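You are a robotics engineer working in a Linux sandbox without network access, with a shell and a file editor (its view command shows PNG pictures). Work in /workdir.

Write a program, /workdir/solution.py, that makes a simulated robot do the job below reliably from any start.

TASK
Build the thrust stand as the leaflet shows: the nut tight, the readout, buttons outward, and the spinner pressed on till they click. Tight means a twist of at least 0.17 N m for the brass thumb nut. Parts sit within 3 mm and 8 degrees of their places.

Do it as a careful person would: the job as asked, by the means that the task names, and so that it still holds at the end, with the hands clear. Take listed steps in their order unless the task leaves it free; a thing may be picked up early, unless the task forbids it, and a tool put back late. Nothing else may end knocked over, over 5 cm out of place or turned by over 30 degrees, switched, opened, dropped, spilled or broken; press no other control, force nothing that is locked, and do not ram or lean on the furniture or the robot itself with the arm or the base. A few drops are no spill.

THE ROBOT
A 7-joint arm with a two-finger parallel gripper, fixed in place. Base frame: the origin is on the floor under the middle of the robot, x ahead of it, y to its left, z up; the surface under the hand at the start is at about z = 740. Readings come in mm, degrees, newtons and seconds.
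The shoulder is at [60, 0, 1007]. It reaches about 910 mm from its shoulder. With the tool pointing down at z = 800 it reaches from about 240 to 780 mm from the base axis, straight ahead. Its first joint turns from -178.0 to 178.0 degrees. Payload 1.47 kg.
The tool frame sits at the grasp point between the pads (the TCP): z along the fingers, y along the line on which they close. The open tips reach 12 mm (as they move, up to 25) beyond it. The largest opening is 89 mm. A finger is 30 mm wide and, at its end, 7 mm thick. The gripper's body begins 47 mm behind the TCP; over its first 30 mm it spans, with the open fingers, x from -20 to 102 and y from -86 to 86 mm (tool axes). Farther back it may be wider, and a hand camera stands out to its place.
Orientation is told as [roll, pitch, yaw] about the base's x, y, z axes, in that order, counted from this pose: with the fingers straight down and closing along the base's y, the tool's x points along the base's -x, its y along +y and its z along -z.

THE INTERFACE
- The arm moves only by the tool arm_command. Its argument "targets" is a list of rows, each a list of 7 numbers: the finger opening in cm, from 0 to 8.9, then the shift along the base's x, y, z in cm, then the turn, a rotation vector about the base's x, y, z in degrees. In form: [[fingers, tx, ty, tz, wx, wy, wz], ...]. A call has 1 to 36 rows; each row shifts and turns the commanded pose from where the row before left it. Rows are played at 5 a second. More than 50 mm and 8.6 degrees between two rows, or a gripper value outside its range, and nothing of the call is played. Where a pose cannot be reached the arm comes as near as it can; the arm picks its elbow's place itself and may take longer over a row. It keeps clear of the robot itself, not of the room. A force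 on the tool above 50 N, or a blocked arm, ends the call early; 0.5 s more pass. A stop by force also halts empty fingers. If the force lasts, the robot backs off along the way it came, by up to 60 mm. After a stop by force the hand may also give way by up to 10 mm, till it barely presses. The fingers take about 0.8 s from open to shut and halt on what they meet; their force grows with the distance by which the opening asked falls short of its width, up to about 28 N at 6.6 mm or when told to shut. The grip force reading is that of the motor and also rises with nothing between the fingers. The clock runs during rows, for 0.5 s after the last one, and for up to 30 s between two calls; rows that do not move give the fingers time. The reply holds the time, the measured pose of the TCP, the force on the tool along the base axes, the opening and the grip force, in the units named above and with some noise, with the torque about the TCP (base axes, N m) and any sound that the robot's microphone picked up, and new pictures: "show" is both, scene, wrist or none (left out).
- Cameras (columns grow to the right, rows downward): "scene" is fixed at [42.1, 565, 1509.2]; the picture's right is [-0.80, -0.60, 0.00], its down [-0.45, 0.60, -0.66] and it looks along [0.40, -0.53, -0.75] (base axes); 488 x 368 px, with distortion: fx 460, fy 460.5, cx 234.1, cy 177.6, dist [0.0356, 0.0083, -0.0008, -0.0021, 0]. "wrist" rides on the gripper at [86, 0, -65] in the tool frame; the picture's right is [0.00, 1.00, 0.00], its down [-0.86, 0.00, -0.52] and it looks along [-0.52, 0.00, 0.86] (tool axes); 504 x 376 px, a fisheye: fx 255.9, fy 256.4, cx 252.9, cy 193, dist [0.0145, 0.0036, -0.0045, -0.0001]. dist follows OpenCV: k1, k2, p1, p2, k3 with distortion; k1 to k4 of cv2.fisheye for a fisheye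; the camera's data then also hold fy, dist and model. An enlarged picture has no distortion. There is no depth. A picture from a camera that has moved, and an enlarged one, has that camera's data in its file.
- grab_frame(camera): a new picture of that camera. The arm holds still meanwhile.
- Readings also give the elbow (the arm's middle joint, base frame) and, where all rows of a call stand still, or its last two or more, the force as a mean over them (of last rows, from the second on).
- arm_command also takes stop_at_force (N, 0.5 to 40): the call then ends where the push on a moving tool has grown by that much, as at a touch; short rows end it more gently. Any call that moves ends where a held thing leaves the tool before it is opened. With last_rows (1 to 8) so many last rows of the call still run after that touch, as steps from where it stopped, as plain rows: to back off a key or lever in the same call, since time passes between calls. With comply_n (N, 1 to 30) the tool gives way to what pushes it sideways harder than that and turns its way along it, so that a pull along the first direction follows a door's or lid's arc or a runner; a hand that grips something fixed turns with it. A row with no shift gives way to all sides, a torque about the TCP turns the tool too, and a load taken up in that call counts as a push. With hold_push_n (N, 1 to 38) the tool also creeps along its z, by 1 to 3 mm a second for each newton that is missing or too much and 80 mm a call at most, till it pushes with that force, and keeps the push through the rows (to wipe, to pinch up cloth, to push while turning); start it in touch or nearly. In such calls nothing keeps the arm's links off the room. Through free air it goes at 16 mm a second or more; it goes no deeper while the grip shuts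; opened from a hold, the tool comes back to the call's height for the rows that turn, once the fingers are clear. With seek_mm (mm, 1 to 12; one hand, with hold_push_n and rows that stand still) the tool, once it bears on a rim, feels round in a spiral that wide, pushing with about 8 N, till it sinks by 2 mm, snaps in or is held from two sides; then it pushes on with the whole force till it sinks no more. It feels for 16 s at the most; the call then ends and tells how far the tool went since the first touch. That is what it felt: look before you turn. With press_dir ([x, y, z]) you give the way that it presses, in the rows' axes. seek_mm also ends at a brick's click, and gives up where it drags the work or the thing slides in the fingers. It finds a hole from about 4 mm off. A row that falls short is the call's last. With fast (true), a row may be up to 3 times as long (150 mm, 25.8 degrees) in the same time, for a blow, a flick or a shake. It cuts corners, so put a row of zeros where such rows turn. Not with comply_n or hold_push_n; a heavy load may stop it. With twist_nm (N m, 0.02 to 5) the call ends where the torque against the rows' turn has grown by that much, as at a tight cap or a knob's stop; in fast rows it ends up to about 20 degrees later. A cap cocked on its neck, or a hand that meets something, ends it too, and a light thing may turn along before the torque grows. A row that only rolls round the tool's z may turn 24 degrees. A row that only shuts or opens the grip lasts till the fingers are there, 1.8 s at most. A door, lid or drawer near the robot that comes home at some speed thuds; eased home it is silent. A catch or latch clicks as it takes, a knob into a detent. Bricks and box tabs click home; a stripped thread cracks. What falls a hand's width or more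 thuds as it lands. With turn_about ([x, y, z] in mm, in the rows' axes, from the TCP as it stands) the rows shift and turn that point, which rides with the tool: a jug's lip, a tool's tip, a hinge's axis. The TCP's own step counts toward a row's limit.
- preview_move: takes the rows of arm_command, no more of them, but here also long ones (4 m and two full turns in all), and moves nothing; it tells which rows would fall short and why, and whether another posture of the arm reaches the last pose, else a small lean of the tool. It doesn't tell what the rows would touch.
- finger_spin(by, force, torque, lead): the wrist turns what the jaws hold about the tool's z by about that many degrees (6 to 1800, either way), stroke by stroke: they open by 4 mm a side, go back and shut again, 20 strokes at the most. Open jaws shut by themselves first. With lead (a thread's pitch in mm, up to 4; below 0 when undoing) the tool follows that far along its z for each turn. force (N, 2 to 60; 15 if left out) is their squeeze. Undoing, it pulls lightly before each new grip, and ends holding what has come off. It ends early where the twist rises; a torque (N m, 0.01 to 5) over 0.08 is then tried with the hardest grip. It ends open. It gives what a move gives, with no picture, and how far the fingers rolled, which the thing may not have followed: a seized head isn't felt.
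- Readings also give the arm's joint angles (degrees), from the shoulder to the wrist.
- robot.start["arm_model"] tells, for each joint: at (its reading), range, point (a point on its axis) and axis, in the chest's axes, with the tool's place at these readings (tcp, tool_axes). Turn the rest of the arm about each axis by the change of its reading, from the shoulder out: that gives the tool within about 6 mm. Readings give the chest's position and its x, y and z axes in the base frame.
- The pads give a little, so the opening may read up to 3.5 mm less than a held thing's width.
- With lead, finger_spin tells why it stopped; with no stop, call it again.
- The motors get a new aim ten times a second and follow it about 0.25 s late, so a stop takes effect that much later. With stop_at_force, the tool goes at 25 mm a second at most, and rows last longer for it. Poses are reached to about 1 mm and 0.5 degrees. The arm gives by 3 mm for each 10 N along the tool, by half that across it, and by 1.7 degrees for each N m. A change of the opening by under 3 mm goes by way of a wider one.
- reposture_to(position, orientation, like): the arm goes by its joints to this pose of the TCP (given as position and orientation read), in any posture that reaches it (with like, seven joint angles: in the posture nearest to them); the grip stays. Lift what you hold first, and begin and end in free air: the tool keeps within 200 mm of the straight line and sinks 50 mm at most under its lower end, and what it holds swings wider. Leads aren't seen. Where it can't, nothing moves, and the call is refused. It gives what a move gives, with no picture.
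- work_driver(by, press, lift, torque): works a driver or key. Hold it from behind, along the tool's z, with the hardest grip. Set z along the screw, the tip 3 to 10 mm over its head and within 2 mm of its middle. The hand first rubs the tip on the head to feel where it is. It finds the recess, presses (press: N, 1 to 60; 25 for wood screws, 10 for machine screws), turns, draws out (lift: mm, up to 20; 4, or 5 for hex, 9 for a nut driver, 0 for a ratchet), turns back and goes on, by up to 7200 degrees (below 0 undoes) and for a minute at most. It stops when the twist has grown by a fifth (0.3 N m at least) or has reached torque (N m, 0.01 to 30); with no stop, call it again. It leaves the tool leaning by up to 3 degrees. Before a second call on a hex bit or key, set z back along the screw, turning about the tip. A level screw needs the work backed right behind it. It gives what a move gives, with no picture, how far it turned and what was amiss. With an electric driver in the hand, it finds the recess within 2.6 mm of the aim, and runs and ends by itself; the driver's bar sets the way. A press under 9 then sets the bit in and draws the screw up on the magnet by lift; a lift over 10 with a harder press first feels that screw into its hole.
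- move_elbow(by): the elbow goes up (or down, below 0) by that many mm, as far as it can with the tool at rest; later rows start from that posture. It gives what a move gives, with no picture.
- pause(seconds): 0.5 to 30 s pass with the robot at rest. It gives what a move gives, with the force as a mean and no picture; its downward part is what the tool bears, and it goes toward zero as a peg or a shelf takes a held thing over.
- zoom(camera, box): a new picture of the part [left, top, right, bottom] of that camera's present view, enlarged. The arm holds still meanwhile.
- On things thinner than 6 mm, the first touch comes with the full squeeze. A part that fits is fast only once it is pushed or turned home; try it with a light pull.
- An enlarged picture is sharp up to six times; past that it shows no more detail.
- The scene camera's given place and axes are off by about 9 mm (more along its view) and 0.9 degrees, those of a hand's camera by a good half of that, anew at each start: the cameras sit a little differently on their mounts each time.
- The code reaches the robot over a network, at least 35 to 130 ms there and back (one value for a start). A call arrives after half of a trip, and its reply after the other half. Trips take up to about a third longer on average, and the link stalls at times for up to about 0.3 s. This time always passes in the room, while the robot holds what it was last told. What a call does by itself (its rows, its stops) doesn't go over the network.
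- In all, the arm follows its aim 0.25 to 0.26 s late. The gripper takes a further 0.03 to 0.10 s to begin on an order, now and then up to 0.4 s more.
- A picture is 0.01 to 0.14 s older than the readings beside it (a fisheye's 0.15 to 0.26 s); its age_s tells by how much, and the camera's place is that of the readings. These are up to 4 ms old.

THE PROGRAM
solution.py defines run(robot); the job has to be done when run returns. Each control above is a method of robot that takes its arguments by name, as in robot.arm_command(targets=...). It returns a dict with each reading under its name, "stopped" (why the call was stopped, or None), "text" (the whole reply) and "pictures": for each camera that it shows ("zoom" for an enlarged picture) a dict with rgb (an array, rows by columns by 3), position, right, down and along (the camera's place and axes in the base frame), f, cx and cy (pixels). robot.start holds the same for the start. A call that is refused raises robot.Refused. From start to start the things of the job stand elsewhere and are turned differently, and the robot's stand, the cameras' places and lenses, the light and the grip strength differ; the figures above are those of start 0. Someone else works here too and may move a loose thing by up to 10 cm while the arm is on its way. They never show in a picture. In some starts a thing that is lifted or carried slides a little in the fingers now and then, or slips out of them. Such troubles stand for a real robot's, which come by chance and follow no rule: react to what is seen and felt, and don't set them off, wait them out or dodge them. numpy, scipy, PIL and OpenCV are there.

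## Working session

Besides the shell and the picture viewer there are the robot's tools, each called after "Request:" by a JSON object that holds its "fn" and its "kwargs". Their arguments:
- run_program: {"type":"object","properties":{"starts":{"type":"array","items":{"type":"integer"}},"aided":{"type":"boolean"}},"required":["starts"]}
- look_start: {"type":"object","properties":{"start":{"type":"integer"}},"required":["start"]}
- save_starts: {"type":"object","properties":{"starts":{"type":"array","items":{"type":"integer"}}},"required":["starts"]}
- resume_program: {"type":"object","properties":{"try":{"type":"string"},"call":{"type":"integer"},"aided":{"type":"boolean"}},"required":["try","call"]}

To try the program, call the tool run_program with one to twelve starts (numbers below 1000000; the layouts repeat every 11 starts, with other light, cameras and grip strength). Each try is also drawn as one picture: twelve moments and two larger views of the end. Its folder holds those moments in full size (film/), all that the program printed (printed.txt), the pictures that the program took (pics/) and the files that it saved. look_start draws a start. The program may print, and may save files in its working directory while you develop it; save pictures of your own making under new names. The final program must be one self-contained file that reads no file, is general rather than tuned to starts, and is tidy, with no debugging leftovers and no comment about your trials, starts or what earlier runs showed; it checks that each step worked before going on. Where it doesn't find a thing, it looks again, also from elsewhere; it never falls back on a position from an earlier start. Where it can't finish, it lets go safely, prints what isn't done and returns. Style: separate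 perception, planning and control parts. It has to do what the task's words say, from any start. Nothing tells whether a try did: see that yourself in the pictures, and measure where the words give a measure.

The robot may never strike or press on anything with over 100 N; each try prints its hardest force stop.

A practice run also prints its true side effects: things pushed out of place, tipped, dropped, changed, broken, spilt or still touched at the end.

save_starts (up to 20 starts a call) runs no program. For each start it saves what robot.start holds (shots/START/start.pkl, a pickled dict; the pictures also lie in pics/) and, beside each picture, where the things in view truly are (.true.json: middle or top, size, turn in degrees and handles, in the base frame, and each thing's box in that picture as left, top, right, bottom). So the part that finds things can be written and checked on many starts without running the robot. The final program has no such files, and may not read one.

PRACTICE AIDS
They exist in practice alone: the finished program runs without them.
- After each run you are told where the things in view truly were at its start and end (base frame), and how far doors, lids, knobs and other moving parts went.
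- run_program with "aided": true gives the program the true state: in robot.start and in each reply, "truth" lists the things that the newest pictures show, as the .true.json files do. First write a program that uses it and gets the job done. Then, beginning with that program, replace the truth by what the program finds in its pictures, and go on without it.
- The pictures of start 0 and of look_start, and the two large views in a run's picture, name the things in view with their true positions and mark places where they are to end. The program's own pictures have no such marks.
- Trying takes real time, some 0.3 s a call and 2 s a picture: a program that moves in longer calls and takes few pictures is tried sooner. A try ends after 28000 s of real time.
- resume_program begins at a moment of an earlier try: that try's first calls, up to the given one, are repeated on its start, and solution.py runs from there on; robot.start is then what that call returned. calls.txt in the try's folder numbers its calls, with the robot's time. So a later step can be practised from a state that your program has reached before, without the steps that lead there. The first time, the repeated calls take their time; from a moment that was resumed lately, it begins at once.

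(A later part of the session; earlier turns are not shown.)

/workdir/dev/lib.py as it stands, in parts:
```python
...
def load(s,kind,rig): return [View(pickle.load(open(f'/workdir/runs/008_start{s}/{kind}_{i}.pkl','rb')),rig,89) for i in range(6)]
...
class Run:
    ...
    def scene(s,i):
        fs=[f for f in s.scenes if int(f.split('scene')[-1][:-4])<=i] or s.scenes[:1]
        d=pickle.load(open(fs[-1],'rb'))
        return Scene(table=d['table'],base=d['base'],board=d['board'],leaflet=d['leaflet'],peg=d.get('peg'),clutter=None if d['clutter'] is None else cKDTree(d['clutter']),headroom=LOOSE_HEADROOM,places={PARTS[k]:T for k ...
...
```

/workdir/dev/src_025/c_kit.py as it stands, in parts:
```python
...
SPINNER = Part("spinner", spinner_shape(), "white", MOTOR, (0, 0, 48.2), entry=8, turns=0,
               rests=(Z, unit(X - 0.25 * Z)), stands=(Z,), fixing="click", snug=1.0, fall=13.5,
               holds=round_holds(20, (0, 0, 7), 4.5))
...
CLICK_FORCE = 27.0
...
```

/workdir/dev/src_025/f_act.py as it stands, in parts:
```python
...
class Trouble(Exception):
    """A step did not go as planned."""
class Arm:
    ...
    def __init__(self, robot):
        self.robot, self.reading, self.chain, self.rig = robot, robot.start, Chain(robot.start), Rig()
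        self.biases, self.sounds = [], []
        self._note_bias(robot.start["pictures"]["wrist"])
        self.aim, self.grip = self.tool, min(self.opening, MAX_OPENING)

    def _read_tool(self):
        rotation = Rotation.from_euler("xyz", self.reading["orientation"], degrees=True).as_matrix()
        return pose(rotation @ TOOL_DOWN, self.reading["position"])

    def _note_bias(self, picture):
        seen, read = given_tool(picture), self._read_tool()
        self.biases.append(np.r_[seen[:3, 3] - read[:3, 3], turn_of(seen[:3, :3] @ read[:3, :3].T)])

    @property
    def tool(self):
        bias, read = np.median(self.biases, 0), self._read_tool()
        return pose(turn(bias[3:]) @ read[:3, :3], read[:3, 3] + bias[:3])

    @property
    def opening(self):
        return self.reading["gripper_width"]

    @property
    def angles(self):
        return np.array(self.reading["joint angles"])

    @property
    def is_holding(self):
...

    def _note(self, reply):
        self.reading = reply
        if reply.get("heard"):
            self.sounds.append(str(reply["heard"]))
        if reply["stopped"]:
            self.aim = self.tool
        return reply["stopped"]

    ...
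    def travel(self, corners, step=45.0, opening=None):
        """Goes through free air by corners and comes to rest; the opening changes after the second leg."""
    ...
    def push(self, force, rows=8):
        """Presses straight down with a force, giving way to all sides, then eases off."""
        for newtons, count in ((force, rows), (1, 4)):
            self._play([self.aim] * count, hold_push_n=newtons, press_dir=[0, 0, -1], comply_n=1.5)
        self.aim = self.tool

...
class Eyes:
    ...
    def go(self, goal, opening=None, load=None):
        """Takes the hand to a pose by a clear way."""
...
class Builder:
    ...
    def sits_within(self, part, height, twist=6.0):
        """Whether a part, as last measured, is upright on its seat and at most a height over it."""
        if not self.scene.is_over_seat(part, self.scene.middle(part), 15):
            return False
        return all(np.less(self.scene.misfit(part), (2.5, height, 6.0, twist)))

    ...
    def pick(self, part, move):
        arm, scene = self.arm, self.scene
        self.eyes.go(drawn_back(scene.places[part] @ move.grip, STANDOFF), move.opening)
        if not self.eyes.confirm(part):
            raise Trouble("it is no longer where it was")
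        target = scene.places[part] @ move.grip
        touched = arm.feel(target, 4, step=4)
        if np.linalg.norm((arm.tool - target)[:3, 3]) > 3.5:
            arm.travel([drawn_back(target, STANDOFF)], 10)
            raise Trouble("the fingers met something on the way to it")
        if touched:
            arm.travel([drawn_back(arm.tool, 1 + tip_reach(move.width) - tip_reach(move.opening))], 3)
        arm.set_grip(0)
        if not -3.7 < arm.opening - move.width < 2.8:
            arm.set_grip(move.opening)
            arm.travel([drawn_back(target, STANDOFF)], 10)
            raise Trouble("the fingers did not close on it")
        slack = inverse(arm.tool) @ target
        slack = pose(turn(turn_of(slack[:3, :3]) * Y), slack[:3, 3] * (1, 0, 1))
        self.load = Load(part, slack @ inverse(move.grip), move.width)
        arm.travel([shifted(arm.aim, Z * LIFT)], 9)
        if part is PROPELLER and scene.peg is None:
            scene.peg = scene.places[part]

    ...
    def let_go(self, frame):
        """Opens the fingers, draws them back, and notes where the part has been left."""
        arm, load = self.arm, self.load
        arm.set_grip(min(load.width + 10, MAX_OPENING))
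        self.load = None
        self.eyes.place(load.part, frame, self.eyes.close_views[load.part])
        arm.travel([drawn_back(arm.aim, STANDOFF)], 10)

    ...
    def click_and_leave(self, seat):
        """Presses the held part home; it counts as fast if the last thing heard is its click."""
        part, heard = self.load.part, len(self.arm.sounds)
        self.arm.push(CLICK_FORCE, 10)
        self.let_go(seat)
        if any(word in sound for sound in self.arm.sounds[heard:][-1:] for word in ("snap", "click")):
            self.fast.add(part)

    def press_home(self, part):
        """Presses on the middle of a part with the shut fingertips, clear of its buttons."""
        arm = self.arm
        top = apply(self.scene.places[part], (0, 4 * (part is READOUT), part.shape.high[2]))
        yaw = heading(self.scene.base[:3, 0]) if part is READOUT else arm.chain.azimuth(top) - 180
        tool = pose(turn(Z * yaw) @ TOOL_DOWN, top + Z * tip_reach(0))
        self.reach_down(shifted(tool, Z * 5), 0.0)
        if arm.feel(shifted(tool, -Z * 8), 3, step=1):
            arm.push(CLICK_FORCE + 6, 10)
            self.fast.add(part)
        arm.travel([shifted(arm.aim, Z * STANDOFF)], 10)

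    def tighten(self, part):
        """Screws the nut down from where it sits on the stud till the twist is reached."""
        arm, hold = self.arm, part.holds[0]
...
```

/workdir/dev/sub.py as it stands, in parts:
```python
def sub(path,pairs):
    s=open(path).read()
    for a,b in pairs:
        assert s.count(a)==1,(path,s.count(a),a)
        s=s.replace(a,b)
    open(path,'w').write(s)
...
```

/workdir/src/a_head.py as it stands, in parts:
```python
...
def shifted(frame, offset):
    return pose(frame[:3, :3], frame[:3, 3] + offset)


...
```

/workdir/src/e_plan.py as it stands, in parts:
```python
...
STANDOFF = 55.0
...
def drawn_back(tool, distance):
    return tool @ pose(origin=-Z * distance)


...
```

```bash
cd /workdir; sort -k4 -n /tmp/memlog.txt | tail -2; for s in 121 122 123 124 125 126 127 128 129 130; do echo "== $s"; grep "note.*snap\|note.*click\|note.*crack\|twist at\|PRESS_HOME\|SWING\|RAKE\|SHORT\|REPOSTURE\|inspect spinner.*\] \[.*\] \[.*\] \[\|thud" runs/026_start$s/log.txt | cut -c1-170; done
```

```text
05:50:26 Mem: 3987 2625 1172 13 451 1361 1.47 1.81 2.41 3/170 8741
05:50:47 Mem: 3987 2626 1162 13 462 1361 1.62 1.83 2.40 4/170 8747
== 121
[ 589   277 #144]    note  snap [-8.8, 4.6, 32.1, 145.1, -4.1, 31.2, -63.9] 37.9 [416.4, 157.7, 795.1]
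[ 989   556 #216]    note the twist at the wrist rose to the torque asked for None [14.5, 8.9, 9.0, 132.0, -2.0, 39.3, 34.7] 34.4 [472.0, 179.2, 825.8]
[1293   795 #353] inspect spinner [473.8 115.2 905.4  -0.    0.   -0.5] [0.62 0.69] [350, 353] [0.4  1.19 0.   0.  ]
[1293   795 #353] PRESS_HOME spinner
[1307   808 #358]    note  snap [19.0, -7.0, -3.4, 127.6, -0.6, 57.5, 0.7] 0.0 [478.8, 116.2, 952.9]
[1323   821 #366] inspect spinner [473.7 115.8 904.1  -0.   -0.   -0.1] [0.63 0.69] [363, 366] [ 0.58 -0.07  0.    0.  ]
== 122
[   5     7 #3] REPOSTURE [  9.5 -14.7   0.1 110.3   0.1  84.6   0.2]
[ 354   154 #80]    note  snap [8.3, 18.8, 16.7, 125.0, -9.1, 37.8, -56.0] 37.7 [496.6, 201.7, 794.5]
[ 801   460 #174]    note the twist at the wrist rose to the torque asked for None [38.2, 24.2, -15.6, 110.2, 9.0, 47.0, 72.7] 34.5 [554.0, 219.6, 827.5]
[1082   674 #298] SWING_PROPELLER
[1236   791 #370] inspect spinner [549.9 156.2 905.7   0.   -0.  -63. ] [0.6  0.75] [367, 370] [0.18 1.62 0.   0.  ]
[1236   791 #370] PRESS_HOME spinner
[1249   804 #375]    note  snap [-3.3, 9.8, 22.4, 108.6, -4.8, 60.5, 3.5] 0.0 [556.6, 157.1, 952.9]
[1264   816 #383] inspect spinner [549.9 156.2 904.3   0.    0.  -63.2] [0.6  0.75] [380, 383] [0.18 0.24 0.   0.  ]
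== 123
[   5     7 #3] REPOSTURE [  1.7 -15.   -1.9 110.7  -0.7  84.1   0.5]
[  37    33 #24] REPOSTURE [ 47.3 -14.9   1.7 110.6   0.5  84.3  -0.7]
[ 401   174 #88]    note  snap [10.9, 25.5, 18.3, 115.6, -12.0, 40.5, -56.7] 37.9 [520.6, 248.9, 793.5]
[ 805   447 #162]    note the twist at the wrist rose to the torque asked for None [33.8, 31.0, -7.1, 98.7, 5.1, 51.0, 61.6] 35.6 [575.1, 271.7, 825.6]
[1245   787 #342] inspect spinner [580.3 207.3 905.1  -0.    0.   93.3] [0.66 0.71] [339, 342] [0.33 1.47 0.   0.  ]
[1245   787 #342] PRESS_HOME spinner
[1258   801 #347]    note  snap [-2.4, 19.5, 28.1, 97.2, -10.4, 63.9, 6.7] 0.4 [585.4, 208.6, 953.1]
[1275   813 #355] inspect spinner [580.3 207.7 904.2  -0.    0.   93.6] [0.7  0.72] [352, 355] [0.59 0.51 0.   0.  ]
== 124
[   4     6 #3] REPOSTURE [-20.5 -14.6   1.1 110.3   0.2  84.6  -0.4]
[ 387   153 #77]    note  snap [24.5, 24.0, 3.8, 116.5, -2.1, 39.3, 118.7] 37.9 [520.1, 245.8, 792.8]
[ 794   415 #147]    note the twist at the wrist rose to the torque asked for None [38.5, 30.6, -13.2, 100.1, 9.5, 50.1, 82.9] 34.6 [575.6, 266.8, 826.7]
[1290   791 #359] inspect spinner [575.9 204.4 905.4  -0.    0.   30.3] [0.69 0.71] [356, 359] [0.2 1.7 0.  0. ]
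[1290   791 #359] PRESS_HOME spinner
[1303   804 #364]    note  snap [25.3, 16.4, -4.4, 99.0, 1.3, 62.8, -0.9] 0.1 [580.6, 204.1, 953.1]
[1320   817 #372] inspect spinner [576.1 204.1 904.   -0.    0.   30.4] [0.71 0.71] [369, 372] [0.15 0.35 0.   0.  ]
== 125
[   5     6 #3] REPOSTURE [ 22.2 -14.7  -1.6 110.4  -0.3  84.5   0.3]
[ 441   181 #91]    note  snap [66.8, 20.4, -31.2, 125.6, 18.0, 37.6, 114.4] 38.2 [449.6, 282.4, 795.4]
[ 847   445 #162]    note the twist at the wrist rose to the torque asked for None [45.0, 23.6, -12.4, 111.4, 8.6, 45.9, 89.6] 34.8 [506.2, 299.6, 824.2]
[1153   677 #304] SWING_PROPELLER
[1243   753 #346] inspect spinner [504.  236.4 905.5  -0.   -0.  -60.6] [0.66 0.73] [343, 346] [0.28 1.77 0.   0.  ]
[1243   753 #346] PRESS_HOME spinner
[1256   766 #351]    note  snap [28.9, 6.8, -1.2, 111.7, 0.3, 59.6, -0.3] 0.0 [509.9, 237.5, 953.0]
[1273   778 #359] inspect spinner [503.6 236.4 904.1  -0.    0.  -60.6] [0.64 0.75] [356, 359] [0.1  0.41 0.   0.  ]
== 126
[ 414   163 #89]    note  snap [6.5, 10.0, 15.5, 137.7, -4.7, 32.6, -63.0] 38.0 [454.9, 162.2, 794.3]
[ 841   425 #160]    note the twist at the wrist rose to the torque asked for None [23.4, 14.2, -2.2, 124.6, -0.3, 41.0, 94.6] 34.4 [510.9, 173.8, 824.7]
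[1143   648 #291] inspect spinner [509.8 110.7 905.1  -0.    0.  -90.9] [0.68 0.76] [288, 291] [0.22 1.25 0.   0.  ]
[1143   648 #291] PRESS_HOME spinner
[1158   661 #296]    note  snap [12.3, -0.9, 1.3, 120.9, -0.1, 57.9, -0.5] 0.0 [514.8, 109.4, 953.0]
[1177   673 #304] inspect spinner [510.2 110.7 904.   -0.    0.  -92.1] [0.65 0.75] [301, 304] [0.3  0.12 0.   0.  ]
== 127
[ 446   228 #120]    note  snap [0.0, 40.5, 28.4, 95.2, -23.5, 50.4, -54.8] 38.2 [607.3, 236.8, 789.1]
[1009   632 #267]    note the twist at the wrist rose to the torque asked for None [28.1, 44.7, -7.4, 76.2, 6.9, 59.0, 76.4] 34.8 [662.0, 258.4, 824.8]
[1313   866 #405] inspect spinner [664.8 195.7 905.7   0.    0.   63.5] [0.74 0.74] [402, 405] [0.49 1.62 0.   0.  ]
[1313   866 #405] PRESS_HOME spinner
[1327   879 #410]    note  snap [16.0, 33.7, 2.6, 73.3, -1.7, 71.0, 0.9] 0.0 [669.9, 195.9, 952.9]
[1343   893 #419] inspect spinner [665.  195.8 904.3  -0.    0.   63.8] [0.77 0.7 ] [416, 419] [0.49 0.19 0.   0.  ]
== 128
[   5     7 #3] REPOSTURE [ -9.1 -14.8   0.2 110.6   0.1  84.4   0. ]
[ 371   170 #84]    note  snap [-4.9, 30.4, 29.9, 111.0, -21.9, 44.6, -52.5] 38.1 [556.4, 205.6, 793.1]
[ 971   591 #221]    note the twist at the wrist rose to the torque asked for None [32.0, 33.2, -12.0, 96.2, 9.3, 50.9, 99.3] 36.3 [611.8, 224.5, 824.6]
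[1309   875 #373] inspect spinner [ 612.   161.7  905.2   -0.     0.  -119.2] [0.63 0.74] [370, 373] [0.24 1.47 0.   0.  ]
[1309   875 #373] PRESS_HOME spinner
[1323   888 #378]    note  snap [11.0, 20.4, 6.2, 93.6, -2.4, 63.9, 1.4] 0.2 [617.2, 162.3, 953.1]
[1339   901 #386] inspect spinner [ 611.4  161.7  903.9   -0.     0.  -118.5] [0.66 0.74] [383, 386] [0.34 0.14 0.   0.  ]
== 129
[  13    13 #7] REPOSTURE [ 13.5 -14.8  -1.7 110.4  -0.4  84.4   0.4]
[ 694   385 #210]    note  snap [15.0, 2.4, 9.1, 147.4, -0.9, 30.3, -65.4] 38.0 [406.2, 155.3, 794.1]
[1148   724 #310]    note the twist at the wrist rose to the torque asked for None [17.0, 7.1, 6.3, 134.6, 0.0, 38.2, 75.6] 35.7 [462.2, 174.8, 824.9]
[1434   957 #444] inspect spinner [462.2 111.2 905.4   0.    0.  120.7] [0.69 0.72] [441, 444] [0.2  1.34 0.   0.  ]
[1434   957 #444] PRESS_HOME spinner
[1449   972 #449]    note  snap [23.9, -9.4, -8.4, 130.0, -1.4, 57.2, 0.8] 0.1 [468.1, 111.3, 953.0]
[1465   984 #457] inspect spinner [462.3 111.4 904.2   0.   -0.  120.5] [0.69 0.72] [454, 457] [0.21 0.17 0.   0.  ]
== 130
[   4     6 #3] REPOSTURE [ 14.1 -14.8  -0.2 110.6  -0.3  84.3   0.4]
[ 430   175 #95]    note  snap [1.6, 15.8, 11.9, 130.0, -6.2, 34.5, 15.7] 60.1 [509.6, 108.2, 790.1]
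[ 852   454 #172]    note the twist at the wrist rose to the torque asked for None [28.5, 21.1, -15.1, 115.9, 8.8, 43.6, 78.4] 34.5 [564.9, 129.9, 822.1]
[1149   679 #305] inspect spinner [567.8  65.9 905.7   0.    0.  -26.9] [0.6  0.72] [302, 305] [0.18 1.87 0.   0.  ]
[1149   679 #305] PRESS_HOME spinner
[1163   692 #310]    note  snap [19.0, 8.5, -12.3, 109.8, 2.4, 59.6, -1.9] 0.1 [573.7, 67.4, 953.0]
[1182   705 #318] inspect spinner [568.3  66.  904.    0.    0.  -26.7] [0.59 0.71] [315, 318] [0.67 0.19 0.   0.  ]
```

```bash
cd /workdir && for s in 121 124 125 127; do echo "== $s"; grep -B9 -A9 "TROUBLE" runs/026_start$s/log.txt | cut -c1-190; done
```

```text
== 121
[ 226    79 #57]  sight motor 0.41 [356.2 125.9 746.7  -0.   -0.   91.6] 4
[ 228    79 #57]  sight thumb nut 0.6 [347.1 376.8 747.3   0.    0.   -1. ] 4
[ 292    79 #57]  sight load cell 0.5 [ 333.7  239.9  747.3   13.9    5.1 -109.9] 4
[ 294    79 #57]  sight spinner 0.66 [479.9 -97.9 748.8  -0.    0.    0.5] 4
[ 326   117 #63] inspect readout [568.6 170.5 748.3  -0.   -0.  -97.5] [0.82 0.82] [60, 63] 
[ 329   117 #63] move readout FIT 38 56.0 tilt 0 0 at [ 0.  0. 29.]
[ 338   127 #66]  confirm True [568.6 170.6 748.3   0.    0.  -97.5] [0.8  0.82 0.79]
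[ 342   131 #67]    feel False err [ 2.37 -0.98  0.52] F [1.0, 0.7, 0.7] w 56.2 
[ 343   132 #68]    shut 0.0 22.5 [0.0, 1.3, 0.2] [ -8.  32.  29. 112. -22.  42. -49.]
[ 346   137 #70] TROUBLE the fingers did not close on it carry_out bring
[ 365   148 #77] inspect readout FAILED [568.6 170.6 748.3   0.    0.  -97.5] 0.02 [74, 77]
[ 365   148 #77] overlook 4
[ 399   168 #90]  sight readout 0.56 [ 551.8  227.8  770.3 -180.    -0.  -101.6] 81
[ 421   184 #96] inspect readout [ 552.   227.4  748.3   -0.     0.  -101.7] [0.77 0.82] [93, 96] 
[ 422   184 #96] move readout FIT 38 51.0 tilt 0 0 at [ 0.  0. 29.]
[ 434   196 #99]  confirm True [ 552.1  227.4  748.3   -0.     0.  -101.7] [0.79 0.82 0.77]
[ 437   200 #100]    feel False err [ 0.53 -0.12 -2.4 ] F [0.4, 0.4, -0.5] w 50.6 
[ 440   202 #101]    shut 38.0 27.9 [-0.1, -0.6, 0.6] [ -1.  33.  28. 111. -22.  42. -39.]
[ 456   210 #106]  base [450.8 139.5 748.3  -0.   -0.  -89.5] [-0.14 -0.14] 0.53
[ 459   210 #107]  held  107 0.8 0.74 shift [ 0.31 -0.22 -0.02] turn [-0.29 -0.18  0.03]
[ 464   212 #108]    start off [0.21 0.99 8.4 ] [-12.   2.  36. 145.  -3.  33. -64.]
[ 467   214 #109]    feel True  F [0.5, 0.5, 0.9] w 38.0 off [-0.14  0.99  8.4 ]
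[ 476   217 #111]    push (9.0, 8)  F [0.5, 0.2, 1.2] w 38.0 off [-1.34 -0.21  8.5 ]
[ 482   219 #113]  held  113 0.19 0.08 shift [ 0.06 -0.13  4.32] turn [-0.02  0.02 -0.18]
[ 483   219 #113]  held ANY 113 0.8 0.08 shift [ 6.89 -0.25  3.49] turn [ 0.24  0.04 -0.08]
[ 483   219 #113] TROUBLE it has slid too far in the fingers carry_out bring
[ 483   219 #113] PUT_ASIDE
[ 499   225 #117]  held  117 0.79 0.77 shift [-0.    0.02  0.29] turn [-0.15  0.18  0.11]
[ 507   230 #119]    feel True  F [0.4, -1.1, 0.3] w 38.0 
[ 529   246 #128] inspect readout [ 480.8  338.9  748.3   -0.    -0.  -140.7] [0.81 0.76] [125, 128] 
[ 530   246 #128] move readout FIT 38 56.0 tilt 0 0 at [ 0.  0. 29.]
[ 538   254 #131]  confirm True [ 480.8  338.9  748.3   -0.    -0.  -140.8] [0.8  0.76 0.83]
[ 541   258 #132]    feel False err [-1.19  0.03 -0.75] F [0.1, 0.3, 1.4] w 56.2 
[ 544   259 #133]    shut 37.9 27.9 [-0.3, -0.7, 0.0] [ 15.  31.  26. 112. -20.  41.  14.]
[ 561   267 #138]  base [450.7 139.8 748.3  -0.   -0.  -89.5] [-0.13  0.26] 0.55
== 124
[1046   605 #251] inspect motor [ 576.1  204.   855.6    0.    -0.  -179.2] [0.68 0.67] [248, 251] [0.59 0.14 0.   0.06]
[1046   605 #251] ACCEPT motor
[1057   615 #257] inspect propeller [646.3  49.1 751.6   0.    0.  105.6] [0.72 0.64] [254, 257] 
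[1058   615 #257] move propeller FIT 14.8 32.8 tilt 0 0 at [ 0.  0. 27.]
[1065   622 #260]  confirm True [646.3  49.1 751.6   0.    0.  105.6] [0.72 0.64 0.71]
[1068   625 #261]    feel False err [-0.31 -0.06 -0.51] F [-0.8, 0.6, -0.8] w 33.1 
[1069   627 #262]    shut 15.2 26.5 [-0.5, 0.3, -0.2] [-10.  38.  17.  98. -15.  46. -92.]
[1080   635 #267]  base [553.9 227.5 747.9  -0.   -0.  -89.4] [ 0.17 -0.12] 0.52
[1082   635 #268]  held  268 0.58 0.39 shift [-0.05 -0.26 -3.19] turn [ 0.06  0.21 -0.  ]
[1082   635 #268] TROUBLE it has slid too far in the fingers carry_out bring
[1082   635 #268] PUT_ASIDE
[1093   642 #271]  held  271 0.54 0.55 shift [-0.05  0.04 -0.34] turn [ 0.25  0.42 -0.09]
[1098   647 #273]    feel True  F [-0.2, -0.2, 1.2] w 14.7 
[1117   662 #282] inspect motor [ 576.   204.2  855.5    0.    -0.  -179.2] [0.68 0.68] [279, 282] [ 0.77 -0.04  0.    0.08]
[1128   672 #288] inspect propeller [525.8  46.1 747.9   0.    0.    5.8] [0.6  0.71] [285, 288] 
[1129   672 #288] move propeller FIT 14.8 32.8 tilt 0 0 at [ 0.  0. 27.]
[1134   676 #291]  confirm True [525.8  46.2 747.9  -0.    0.    5.8] [0.59 0.71 0.7 ]
[1137   680 #292]    feel False err [-0.24  0.41  0.03] F [-1.0, 0.1, 0.4] w 33.4 
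[1138   681 #293]    shut 15.2 27.1 [-1.0, 0.2, 0.1] [  0.  18.   5. 129.  -3.  33.   2.]
== 125
[ 941   514 #207]    start off [-1.4  -0.35 15.49] [ 21.  13.   7. 118.  -1.  49. -60.]
[ 945   516 #208]    feel True  F [0.1, 0.1, 0.4] w 21.9 off [0.1  0.15 0.89]
[ 960   528 #216] inspect motor post [503.  236.  795.6   0.   -0.   -1.5] [0.74 0.67] [213, 216] [ 0.19 -0.22  0.    0.22]
[ 960   528 #216] ACCEPT motor post
[ 970   537 #222] inspect motor [385.7 420.3 747.8  -0.   -0.   34.6] [0.67 0.69] [219, 222] 
[ 972   537 #222] move motor FIT 30 48.0 tilt 0 0 at [ 0.  0. 28.]
[ 980   546 #225]  confirm True [385.8 420.3 747.8  -0.    0.   34.7] [0.66 0.69 0.69]
[ 983   550 #226]    feel False err [0.13 0.68 0.64] F [-0.6, -0.2, -0.3] w 48.3 
[ 985   551 #227]    shut 30.0 20.8 [0.3, -0.3, 0.3] [ 60.  28.  -8. 114.   6.  39. 103.]
[ 988   554 #228] TROUBLE it has slipped in the fingers pick carry_out
[1002   566 #236] inspect motor post [503.  236.1 795.8   0.    0.   -2.3] [0.59 0.67] [233, 236] [ 0.17 -0.08  0.    0.58]
[1002   566 #236] overlook 4
[1027   581 #249]  sight motor 0.46 [385.8 420.2 747.5   0.    0.   34.7] 240
[1044   595 #255] inspect motor [385.9 420.3 747.8  -0.   -0.   34.6] [0.66 0.68] [252, 255] 
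[1045   595 #255] move motor FIT 30 48.0 tilt 0 0 at [ 0.  0. 28.]
[1051   600 #258]  confirm True [385.9 420.3 747.8  -0.   -0.   34.7] [0.65 0.69 0.64]
[1053   604 #259]    feel False err [1.9  0.5  0.73] F [1.2, 0.5, 0.2] w 48.4 
[1055   605 #260]    shut 30.0 20.9 [0.2, -0.5, 0.2] [ 42.  28.  10. 113.  -8.  39. -68.]
[1069   614 #266]  base [481.6 261.  747.8  -0.   -0.  -91.5] [0.1  0.18] 0.55
== 127
[ 556   292 #156]    start off [-0.14  0.06 38.45] [  5.  46.  25.  75. -20.  64. -60.]
[ 567   297 #157]    feel True  F [-0.8, -0.3, 1.1] w 21.9 off [ 0.22  0.06 -0.05]
[ 585   311 #165] inspect load cell [662.9 227.7 776.6  -0.    0.  -86.7] [0.73 0.73] [162, 165] [0.29 0.45 0.   0.3 ]
[ 585   311 #165] ACCEPT load cell
[ 601   324 #171] inspect thumb nut [755.4 442.2 748.1   0.   -0.    0.8] [0.62 0.67] [168, 171] 
[ 602   324 #171] move thumb nut DOWN [540.6 434.7 748.1   0.    0.   12.1] 24 42.0 tilt 30 30 at [-1. -1. 31.]
[ 608   329 #174]  confirm True [755.3 442.  748.1  -0.    0.    1. ] [0.58 0.65 0.78]
[ 612   332 #175]    feel False err [-0.32  1.15  1.32] F [-0.8, -0.7, 0.4] w 42.2 
[ 614   334 #176]    shut 0.3 18.3 [0.0, 0.0, 0.5] [ 27.  73.  14.  45. -21.  34.  11.]
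[ 617   338 #178] TROUBLE the fingers did not close on it carry_out bring
[ 630   350 #185] inspect load cell [663.1 227.7 776.1  -0.    0.  -86.7] [0.72 0.69] [182, 185] [ 0.44 -0.03  0.    0.28]
[ 645   362 #192] inspect thumb nut FAILED [755.3 442.  748.1  -0.    0.    1. ] 0.01 [189, 192]
[ 645   362 #192] overlook 4
[ 674   389 #206]  sight thumb nut 0.62 [735.9 356.9 749.4   0.   -0.   -0.5] 196
[ 688   401 #213] inspect thumb nut [736.9 355.8 748.1   0.    0.   -0.2] [0.57 0.72] [209, 213] 
[ 705   415 #219] inspect motor post [675.2 343.9 748.1   0.   -0.   55.2] [0.72 0.51] [216, 219] 
[ 705   415 #219] move thumb nut DOWN [540.6 434.7 748.1   0.    0.   42.1] 24 42.0 tilt 15 15 at [-6.  0. 30.]
[ 713   422 #222]  confirm True [736.7 355.9 748.1  -0.    0.   -0. ] [0.59 0.7  0.7 ]
[ 716   426 #223]    feel False err [ 0.07 -0.23  1.  ] F [0.8, -0.1, 0.6] w 41.7 
```

View /workdir/runs/026_start129/film.png

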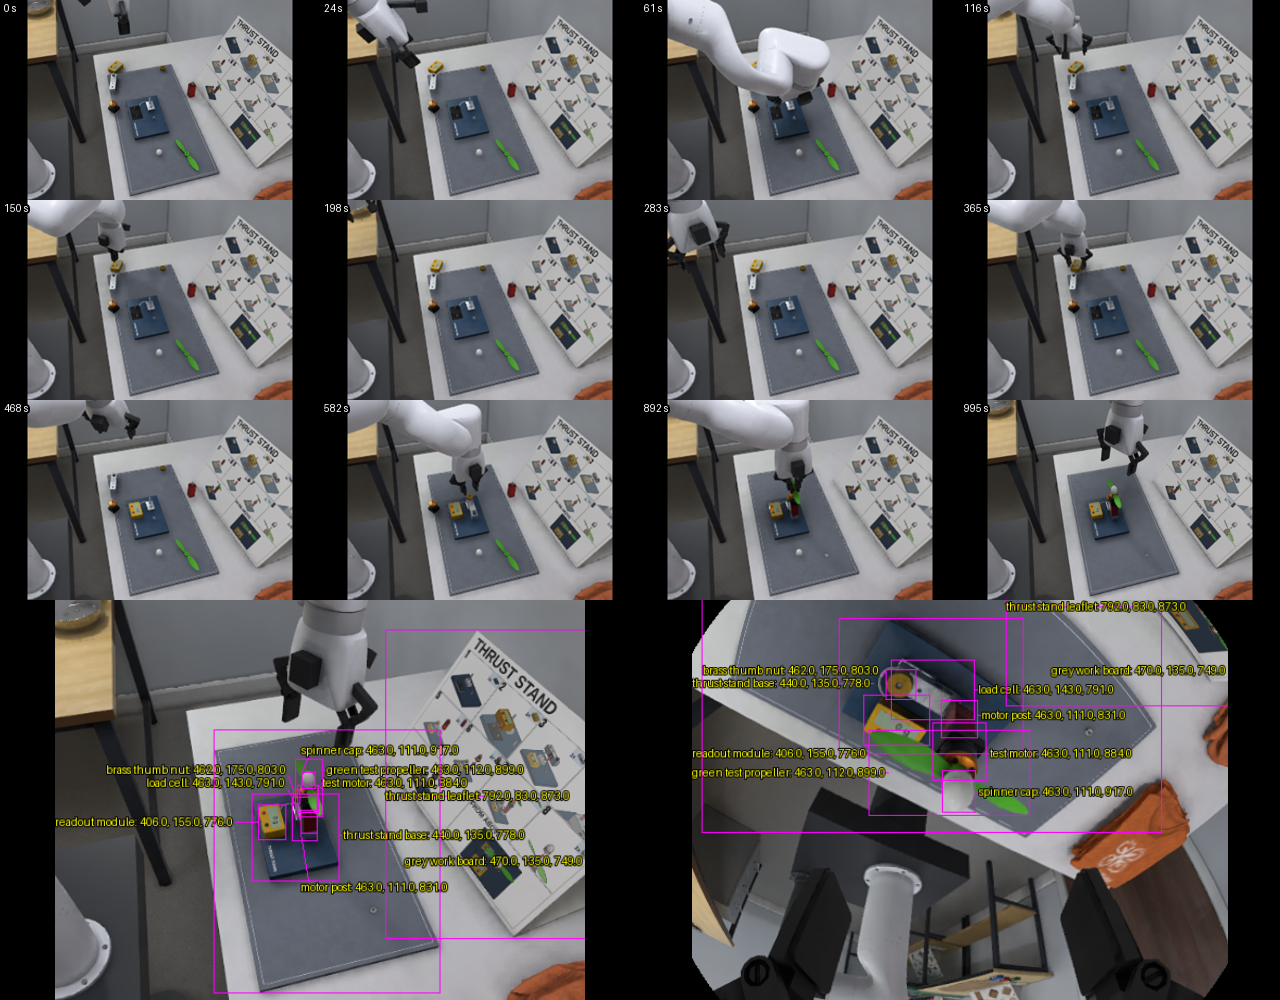

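```bash
cd /workdir && grep -h "   note" runs/*/log.txt | sed 's/.*note//; s/\[.*//' | sed 's/stopped in row [0-9]*//' | sort | uniq -c | sort -rn | head -20; python3 - <<'E'
exec(open('dev/sub.py').read())
sub('src/f_act.py',[('''        self.biases, self.sounds = [], []
''','''        self.biases, self.last_sound = [], ""
'''),
('''    def _note(self, reply):
        self.reading = reply
        if reply.get("heard"):
            self.sounds.append(str(reply["heard"]))
''','''    @property
    def has_clicked(self):
        return "snap" in self.last_sound or "click" in self.last_sound

    def _note(self, reply):
        self.reading, self.last_sound = reply, str(reply.get("heard") or self.last_sound)
'''),
('''        arm, scene = self.arm, self.scene
        self.eyes.go(drawn_back(scene.places[part] @ move.grip, STANDOFF), move.opening)
''','''        arm, scene = self.arm, self.scene
        arm.last_sound = ""
        self.eyes.go(drawn_back(scene.places[part] @ move.grip, STANDOFF), move.opening)
'''),
('''        """Presses the held part home; it counts as fast if the last thing heard is its click."""
        part, heard = self.load.part, len(self.arm.sounds)
        self.arm.push(CLICK_FORCE, 10)
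        self.let_go(seat)
        if any(word in sound for sound in self.arm.sounds[heard:][-1:] for word in ("snap", "click")):
''','''        """Presses the held part home; it counts as fast if the last thing heard is its click."""
        part = self.load.part
        self.arm.push(CLICK_FORCE, 10)
        self.let_go(seat)
        if self.arm.has_clicked:
'''),
('''        """Presses on the middle of a part with the shut fingertips, clear of its buttons."""''','''        """Presses on the middle of a part with the shut fingertips, clear of its buttons.

        It counts as fast if it clicks, or if it was down already.
        """'''),
('''            arm.push(CLICK_FORCE + 6, 10)
            self.fast.add(part)
        arm.travel([shifted(arm.aim, Z * STANDOFF)], 10)
''','''            arm.push(CLICK_FORCE + 6, 10)
        arm.travel([shifted(arm.aim, Z * STANDOFF)], 10)
        if not arm.has_clicked and not self.sits_within(part, 0.6 * part.snug):
            raise Trouble("it has not clicked")
        self.fast.add(part)
''')])
sub('src/c_kit.py',[('snug=1.0, fall=13.5','snug=1.5, fall=13.5')])
E
sh dev/build.sh dev && cp -r src dev/src_027 && awk 'length>120' src/*.py; rm -rf runs/02[56]_*/pics
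```

```text
     61   snap 
     34  the twist at the wrist rose to the torque asked for None 
     15   thud 
     12  : the held thing left the tool; the commanded pose is now the measured one None 
      8  : the held thing left the tool; the commanded pose is now the measured on None 
      1  : the held thing left the tool; the commanded pose is now the measured one thud 
      1  : the held thing left the tool; the commanded pose is now the measured on thud, thud 
      1  : the force on the tool passed its limit at 50 N (the readings are from a None 
      1  : the force on the tool changed by as much as was asked; the commanded pos snap 
      1   thud, thud 
```

Request:
{"fn": "run_program", "kwargs": {"starts": [231,232,233,234,235,236,237,238,239,240,241]}}

```text
start 231: the program ran to its end; ended at 1088 s after 467 calls; force stops 0; side effects: none; picture: runs/027_start231/film.png
truly, at the start (base frame, mm): thrust stand base middle [450.0, 139.0, 778.0], turned -89.0 degrees; load cell middle [329.0, 239.0, 761.0], turned -110.0 degrees; motor post middle [348.0, 49.0, 783.0], turned 127.0 degrees; test motor middle [356.0, 126.0, 776.0], turned -88.0 degrees; green test propeller middle [542.0, -40.0, 757.0], turned -74.0 degrees; brass thumb nut middle [347.0, 376.0, 755.0], turned -140.0 degrees; spinner cap middle [480.0, -99.0, 760.0], turned 123.0 degrees; readout module middle [568.0, 170.0, 758.0], turned -97.0 degrees; grey work board middle [480.0, 139.0, 749.0], turned -89.0 degrees; thrust stand leaflet middle [763.0, 102.0, 873.0], turned -93.0 degrees
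truly, at the end (base frame, mm): thrust stand base middle [450.0, 139.0, 778.0], turned -89.0 degrees; load cell middle [472.0, 147.0, 791.0], turned -89.0 degrees; motor post middle [473.0, 115.0, 831.0], turned 1.0 degrees; test motor middle [473.0, 116.0, 884.0], turned -179.0 degrees; green test propeller middle [473.0, 116.0, 899.0], turned -90.0 degrees; brass thumb nut middle [472.0, 179.0, 803.0], turned 30.0 degrees; spinner cap middle [473.0, 116.0, 917.0], turned -116.0 degrees; readout module middle [416.0, 159.0, 776.0], turned -89.0 degrees; grey work board middle [480.0, 139.0, 749.0], turned -89.0 degrees; thrust stand leaflet middle [763.0, 102.0, 873.0], turned -93.0 degrees
load cell: stopped in row 9: the held thing left the tool; the commanded pose is now the measured one
load cell: the fingers did not close on it
motor: it is no longer where it was
motor: it has slid too far in the fingers
The thrust stand is built.

start 232: the program ran to its end; ended at 957 s after 481 calls; force stops 0; side effects: none; picture: runs/027_start232/film.png
truly, at the start (base frame, mm): thrust stand base middle [530.0, 181.0, 778.0], turned -92.0 degrees; load cell middle [412.0, 133.0, 763.0], turned -135.0 degrees; motor post middle [640.0, 424.0, 783.0], turned 135.0 degrees; test motor middle [688.0, -63.0, 776.0], turned 119.0 degrees; green test propeller middle [612.0, -2.0, 757.0], turned -77.0 degrees; brass thumb nut middle [722.0, 300.0, 747.0], turned 30.0 degrees; spinner cap middle [564.0, -115.0, 752.0], turned -14.0 degrees; readout module middle [433.0, 430.0, 758.0], turned -77.0 degrees; grey work board middle [560.0, 180.0, 749.0], turned -92.0 degrees
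truly, at the end (base frame, mm): thrust stand base middle [530.0, 181.0, 778.0], turned -92.0 degrees; load cell middle [552.0, 188.0, 791.0], turned -93.0 degrees; motor post middle [550.0, 156.0, 831.0], turned 87.0 degrees; test motor middle [551.0, 156.0, 884.0], turned 177.0 degrees; green test propeller middle [550.0, 156.0, 899.0], turned -94.0 degrees; brass thumb nut middle [553.0, 220.0, 803.0], turned 94.0 degrees; spinner cap middle [551.0, 156.0, 917.0], turned 13.0 degrees; readout module middle [496.0, 203.0, 776.0], turned -92.0 degrees; grey work board middle [560.0, 180.0, 749.0], turned -92.0 degrees; thrust stand leaflet middle [880.0, 131.0, 873.0], turned -98.0 degrees
thumb nut: it has slipped in the fingers
thumb nut: it is no longer where it was
motor: it has slipped in the fingers
propeller: it has slid too far in the fingers
The thrust stand is built.

start 233: the program ran to its end; ended at 859 s after 380 calls; force stops 0; side effects: none; picture: runs/027_start233/film.png
truly, at the start (base frame, mm): thrust stand base middle [556.0, 230.0, 778.0], turned -87.0 degrees; load cell middle [567.0, 465.0, 763.0], turned 85.0 degrees; motor post middle [399.0, 169.0, 751.0], turned -163.0 degrees; test motor middle [493.0, 6.0, 776.0], turned -159.0 degrees; green test propeller middle [656.0, 56.0, 757.0], turned -72.0 degrees; brass thumb nut middle [558.0, 375.0, 755.0], turned -153.0 degrees; spinner cap middle [622.0, -72.0, 752.0], turned 172.0 degrees; readout module middle [493.0, 438.0, 758.0], turned -27.0 degrees; grey work board middle [586.0, 232.0, 749.0], turned -87.0 degrees
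truly, at the end (base frame, mm): thrust stand base middle [556.0, 230.0, 778.0], turned -87.0 degrees; load cell middle [577.0, 239.0, 791.0], turned -87.0 degrees; motor post middle [579.0, 207.0, 831.0], turned -87.0 degrees; test motor middle [579.0, 207.0, 884.0], turned -87.0 degrees; green test propeller middle [579.0, 208.0, 899.0], turned -88.0 degrees; brass thumb nut middle [575.0, 271.0, 803.0], turned -93.0 degrees; spinner cap middle [579.0, 207.0, 917.0], turned -110.0 degrees; readout module middle [520.0, 248.0, 776.0], turned -87.0 degrees; grey work board middle [586.0, 232.0, 749.0], turned -87.0 degrees; thrust stand leaflet middle [892.0, 254.0, 873.0], turned -93.0 degrees
motor post: stopped in row 13: the held thing left the tool; the commanded pose is now the measured one
The thrust stand is built.

start 234: the program ran to its end; ended at 783 s after 363 calls; force stops 0; side effects: none; picture: runs/027_start234/film.png
truly, at the start (base frame, mm): thrust stand base middle [554.0, 227.0, 778.0], turned -89.0 degrees; load cell middle [538.0, 396.0, 763.0], turned -87.0 degrees; motor post middle [699.0, 342.0, 783.0], turned 153.0 degrees; test motor middle [712.0, 23.0, 776.0], turned 132.0 degrees; green test propeller middle [647.0, 48.0, 757.0], turned -74.0 degrees; brass thumb nut middle [468.0, 532.0, 747.0], turned -87.0 degrees; spinner cap middle [699.0, 78.0, 760.0], turned 177.0 degrees; readout module middle [437.0, 324.0, 757.0], turned 0.0 degrees; grey work board middle [584.0, 227.0, 749.0], turned -89.0 degrees; folded orange t-shirt middle [553.0, -215.0, 771.0], turned -89.0 degrees; folded orange t-shirt middle [562.0, -222.0, 750.0], turned -91.0 degrees
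truly, at the end (base frame, mm): thrust stand base middle [554.0, 227.0, 778.0], turned -89.0 degrees; load cell middle [576.0, 235.0, 791.0], turned -89.0 degrees; motor post middle [577.0, 203.0, 831.0], turned 1.0 degrees; test motor middle [577.0, 203.0, 884.0], turned 91.0 degrees; green test propeller middle [577.0, 203.0, 899.0], turned -88.0 degrees; brass thumb nut middle [575.0, 267.0, 803.0], turned 161.0 degrees; spinner cap middle [577.0, 203.0, 917.0], turned -179.0 degrees; readout module middle [520.0, 246.0, 776.0], turned -89.0 degrees; grey work board middle [584.0, 227.0, 749.0], turned -89.0 degrees; thrust stand leaflet middle [888.0, 241.0, 873.0], turned -83.0 degrees
motor post: stopped in row 32: the held thing left the tool; the commanded pose is now the measured one
motor post: it is no longer where it was
The thrust stand is built.

start 235: the program ran to its end; ended at 706 s after 320 calls; force stops 0; side effects: none; picture: runs/027_start235/film.png
truly, at the start (base frame, mm): thrust stand base middle [483.0, 261.0, 778.0], turned -91.0 degrees; load cell middle [580.0, 489.0, 763.0], turned -70.0 degrees; motor post middle [467.0, 444.0, 783.0], turned 2.0 degrees; test motor middle [387.0, 421.0, 776.0], turned 35.0 degrees; green test propeller middle [568.0, 79.0, 757.0], turned -76.0 degrees; brass thumb nut middle [650.0, 401.0, 755.0], turned -27.0 degrees; spinner cap middle [474.0, 371.0, 760.0], turned 4.0 degrees; readout module middle [448.0, 537.0, 756.0], turned 58.0 degrees; folded orange t-shirt middle [503.0, -215.0, 771.0], turned -89.0 degrees; folded orange t-shirt middle [512.0, -222.0, 750.0], turned -91.0 degrees
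truly, at the end (base frame, mm): thrust stand base middle [483.0, 261.0, 778.0], turned -91.0 degrees; load cell middle [504.0, 268.0, 791.0], turned -92.0 degrees; motor post middle [504.0, 236.0, 831.0], turned 88.0 degrees; test motor middle [504.0, 236.0, 884.0], turned -91.0 degrees; green test propeller middle [504.0, 236.0, 899.0], turned -93.0 degrees; brass thumb nut middle [506.0, 301.0, 803.0], turned -173.0 degrees; spinner cap middle [504.0, 236.0, 917.0], turned -56.0 degrees; readout module middle [449.0, 282.0, 776.0], turned -91.0 degrees; grey work board middle [513.0, 260.0, 749.0], turned -91.0 degrees; thrust stand leaflet middle [812.0, 337.0, 873.0], turned -88.0 degrees
The thrust stand is built.

start 236: the program ran to its end; ended at 782 s after 350 calls; force stops 0; side effects: none; picture: runs/027_start236/film.png
truly, at the start (base frame, mm): thrust stand base middle [488.0, 134.0, 778.0], turned -91.0 degrees; load cell middle [433.0, 329.0, 763.0], turned 59.0 degrees; motor post middle [505.0, 247.0, 783.0], turned -140.0 degrees; test motor middle [593.0, -163.0, 768.0], turned -92.0 degrees; green test propeller middle [574.0, -48.0, 757.0], turned -76.0 degrees; brass thumb nut middle [560.0, 324.0, 755.0], turned -110.0 degrees; spinner cap middle [400.0, 229.0, 760.0], turned -36.0 degrees; readout module middle [569.0, 252.0, 758.0], turned 176.0 degrees; grey work board middle [518.0, 133.0, 749.0], turned -91.0 degrees
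truly, at the end (base frame, mm): thrust stand base middle [488.0, 134.0, 778.0], turned -91.0 degrees; load cell middle [510.0, 141.0, 791.0], turned -91.0 degrees; motor post middle [509.0, 109.0, 831.0], turned 178.0 degrees; test motor middle [509.0, 109.0, 884.0], turned -3.0 degrees; green test propeller middle [509.0, 109.0, 899.0], turned -91.0 degrees; brass thumb nut middle [511.0, 173.0, 803.0], turned -53.0 degrees; spinner cap middle [509.0, 109.0, 917.0], turned -36.0 degrees; readout module middle [455.0, 155.0, 776.0], turned -92.0 degrees; grey work board middle [518.0, 133.0, 749.0], turned -91.0 degrees; thrust stand leaflet middle [832.0, 98.0, 873.0], turned -97.0 degrees
spinner: the fingers met something on the way to it
spinner: the fingers met something on the way to it
The thrust stand is built.

start 237: the program ran to its end; ended at 912 s after 415 calls; force stops 0; side effects: none; picture: runs/027_start237/film.png
truly, at the start (base frame, mm): thrust stand base middle [642.0, 218.0, 778.0], turned -87.0 degrees; load cell middle [530.0, 383.0, 763.0], turned -156.0 degrees; motor post middle [676.0, 342.0, 783.0], turned 55.0 degrees; test motor middle [610.0, 20.0, 776.0], turned -117.0 degrees; green test propeller middle [740.0, 42.0, 757.0], turned -72.0 degrees; brass thumb nut middle [757.0, 441.0, 755.0], turned 71.0 degrees; spinner cap middle [541.0, 311.0, 760.0], turned -90.0 degrees; readout module middle [809.0, 372.0, 757.0], turned -70.0 degrees; grey work board middle [672.0, 219.0, 749.0], turned -87.0 degrees
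truly, at the end (base frame, mm): thrust stand base middle [642.0, 218.0, 778.0], turned -87.0 degrees; load cell middle [664.0, 226.0, 791.0], turned -87.0 degrees; motor post middle [665.0, 194.0, 831.0], turned 3.0 degrees; test motor middle [665.0, 195.0, 884.0], turned -87.0 degrees; green test propeller middle [666.0, 194.0, 899.0], turned -88.0 degrees; brass thumb nut middle [662.0, 259.0, 803.0], turned -15.0 degrees; spinner cap middle [665.0, 195.0, 917.0], turned -122.0 degrees; readout module middle [607.0, 236.0, 776.0], turned -87.0 degrees; grey work board middle [672.0, 219.0, 749.0], turned -87.0 degrees; thrust stand leaflet middle [987.0, 328.0, 873.0], turned -83.0 degrees
thumb nut: stopped in row 10: the held thing left the tool; the commanded pose is now the measured one
thumb nut: it is no longer where it was
The thrust stand is built.

start 238: the program ran to its end; ended at 889 s after 407 calls; force stops 0; side effects: none; picture: runs/027_start238/film.png
truly, at the start (base frame, mm): thrust stand base middle [590.0, 185.0, 778.0], turned -90.0 degrees; load cell middle [788.0, 352.0, 751.0], turned 91.0 degrees; motor post middle [460.0, 398.0, 775.0], turned 154.0 degrees; test motor middle [623.0, -14.0, 776.0], turned 167.0 degrees; green test propeller middle [680.0, 5.0, 757.0], turned -75.0 degrees; brass thumb nut middle [483.0, 323.0, 755.0], turned 82.0 degrees; spinner cap middle [783.0, 41.0, 752.0], turned -153.0 degrees; readout module middle [491.0, 464.0, 755.0], turned 157.0 degrees; grey work board middle [620.0, 185.0, 749.0], turned -90.0 degrees
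truly, at the end (base frame, mm): thrust stand base middle [590.0, 185.0, 778.0], turned -90.0 degrees; load cell middle [613.0, 193.0, 791.0], turned -90.0 degrees; motor post middle [613.0, 161.0, 831.0], turned 91.0 degrees; test motor middle [613.0, 161.0, 884.0], turned -89.0 degrees; green test propeller middle [613.0, 161.0, 899.0], turned -90.0 degrees; brass thumb nut middle [612.0, 225.0, 803.0], turned -6.0 degrees; spinner cap middle [613.0, 161.0, 917.0], turned -34.0 degrees; readout module middle [556.0, 205.0, 776.0], turned -90.0 degrees; grey work board middle [620.0, 185.0, 749.0], turned -90.0 degrees; thrust stand leaflet middle [926.0, 170.0, 873.0], turned -88.0 degrees
The thrust stand is built.

start 239: the program ran to its end; ended at 707 s after 319 calls; force stops 0; side effects: none; picture: runs/027_start239/film.png
truly, at the start (base frame, mm): thrust stand base middle [440.0, 135.0, 778.0], turned -90.0 degrees; load cell middle [349.0, 332.0, 763.0], turned 77.0 degrees; motor post middle [634.0, 205.0, 775.0], turned -171.0 degrees; test motor middle [332.0, 204.0, 776.0], turned -54.0 degrees; green test propeller middle [530.0, -45.0, 757.0], turned -75.0 degrees; brass thumb nut middle [565.0, 367.0, 755.0], turned -17.0 degrees; spinner cap middle [446.0, -18.0, 760.0], turned 103.0 degrees; readout module middle [372.0, 429.0, 750.0], turned -137.0 degrees; grey work board middle [470.0, 135.0, 749.0], turned -90.0 degrees; folded orange t-shirt middle [453.0, -315.0, 771.0], turned -89.0 degrees; folded orange t-shirt middle [462.0, -322.0, 750.0], turned -91.0 degrees; thrust stand leaflet middle [792.0, 83.0, 873.0], turned -82.0 degrees
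truly, at the end (base frame, mm): thrust stand base middle [440.0, 135.0, 778.0], turned -90.0 degrees; load cell middle [462.0, 143.0, 791.0], turned -90.0 degrees; motor post middle [462.0, 111.0, 831.0], turned 90.0 degrees; test motor middle [462.0, 111.0, 884.0], turned -180.0 degrees; green test propeller middle [462.0, 111.0, 899.0], turned -90.0 degrees; brass thumb nut middle [462.0, 175.0, 803.0], turned 166.0 degrees; spinner cap middle [462.0, 111.0, 917.0], turned -140.0 degrees; readout module middle [406.0, 155.0, 776.0], turned -90.0 degrees; grey work board middle [470.0, 135.0, 749.0], turned -90.0 degrees; thrust stand leaflet middle [792.0, 83.0, 873.0], turned -82.0 degrees
The thrust stand is built.

start 240: the program ran to its end; ended at 755 s after 350 calls; force stops 0; side effects: none; picture: runs/027_start240/film.png
truly, at the start (base frame, mm): thrust stand base middle [545.0, 90.0, 778.0], turned -87.0 degrees; load cell middle [583.0, 386.0, 755.0], turned -169.0 degrees; motor post middle [514.0, 337.0, 783.0], turned 53.0 degrees; test motor middle [551.0, -74.0, 776.0], turned 21.0 degrees; green test propeller middle [643.0, -86.0, 757.0], turned -72.0 degrees; brass thumb nut middle [441.0, 196.0, 755.0], turned -52.0 degrees; spinner cap middle [438.0, 137.0, 760.0], turned 159.0 degrees; readout module middle [461.0, 306.0, 758.0], turned 87.0 degrees; grey work board middle [575.0, 91.0, 749.0], turned -87.0 degrees; folded orange t-shirt middle [553.0, -365.0, 771.0], turned -89.0 degrees; folded orange t-shirt middle [562.0, -372.0, 750.0], turned -91.0 degrees
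truly, at the end (base frame, mm): thrust stand base middle [545.0, 90.0, 778.0], turned -87.0 degrees; load cell middle [567.0, 99.0, 791.0], turned -87.0 degrees; motor post middle [569.0, 67.0, 831.0], turned -87.0 degrees; test motor middle [569.0, 67.0, 884.0], turned -177.0 degrees; green test propeller middle [569.0, 67.0, 899.0], turned -87.0 degrees; brass thumb nut middle [565.0, 131.0, 803.0], turned -139.0 degrees; spinner cap middle [569.0, 67.0, 917.0], turned -75.0 degrees; readout module middle [510.0, 108.0, 776.0], turned -87.0 degrees; grey work board middle [575.0, 91.0, 749.0], turned -87.0 degrees; thrust stand leaflet middle [852.0, 76.0, 873.0], turned -89.0 degrees
motor: it has slipped in the fingers
The thrust stand is built.

start 241: the program ran to its end; ended at 685 s after 306 calls; force stops 0; side effects: none; picture: runs/027_start241/film.png
truly, at the start (base frame, mm): thrust stand base middle [440.0, 85.0, 778.0], turned -90.0 degrees; load cell middle [534.0, 346.0, 764.0], turned 87.0 degrees; motor post middle [325.0, 361.0, 775.0], turned 27.0 degrees; test motor middle [342.0, 210.0, 776.0], turned 18.0 degrees; green test propeller middle [530.0, -95.0, 757.0], turned -75.0 degrees; brass thumb nut middle [299.0, 301.0, 747.0], turned -97.0 degrees; spinner cap middle [306.0, -26.0, 752.0], turned -141.0 degrees; readout module middle [608.0, 241.0, 758.0], turned 5.0 degrees; folded orange t-shirt middle [453.0, -365.0, 771.0], turned -89.0 degrees; folded orange t-shirt middle [462.0, -372.0, 750.0], turned -91.0 degrees; grey work board middle [470.0, 85.0, 749.0], turned -90.0 degrees; thrust stand leaflet middle [749.0, -15.0, 873.0], turned -89.0 degrees
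truly, at the end (base frame, mm): thrust stand base middle [440.0, 85.0, 778.0], turned -90.0 degrees; load cell middle [462.0, 93.0, 791.0], turned -90.0 degrees; motor post middle [461.0, 61.0, 831.0], turned 180.0 degrees; test motor middle [462.0, 61.0, 884.0], turned 90.0 degrees; green test propeller middle [461.0, 61.0, 899.0], turned -90.0 degrees; brass thumb nut middle [462.0, 125.0, 803.0], turned 146.0 degrees; spinner cap middle [462.0, 61.0, 917.0], turned -110.0 degrees; readout module middle [406.0, 105.0, 776.0], turned -90.0 degrees; grey work board middle [470.0, 85.0, 749.0], turned -90.0 degrees; thrust stand leaflet middle [749.0, -15.0, 873.0], turned -89.0 degrees
The thrust stand is built.
```

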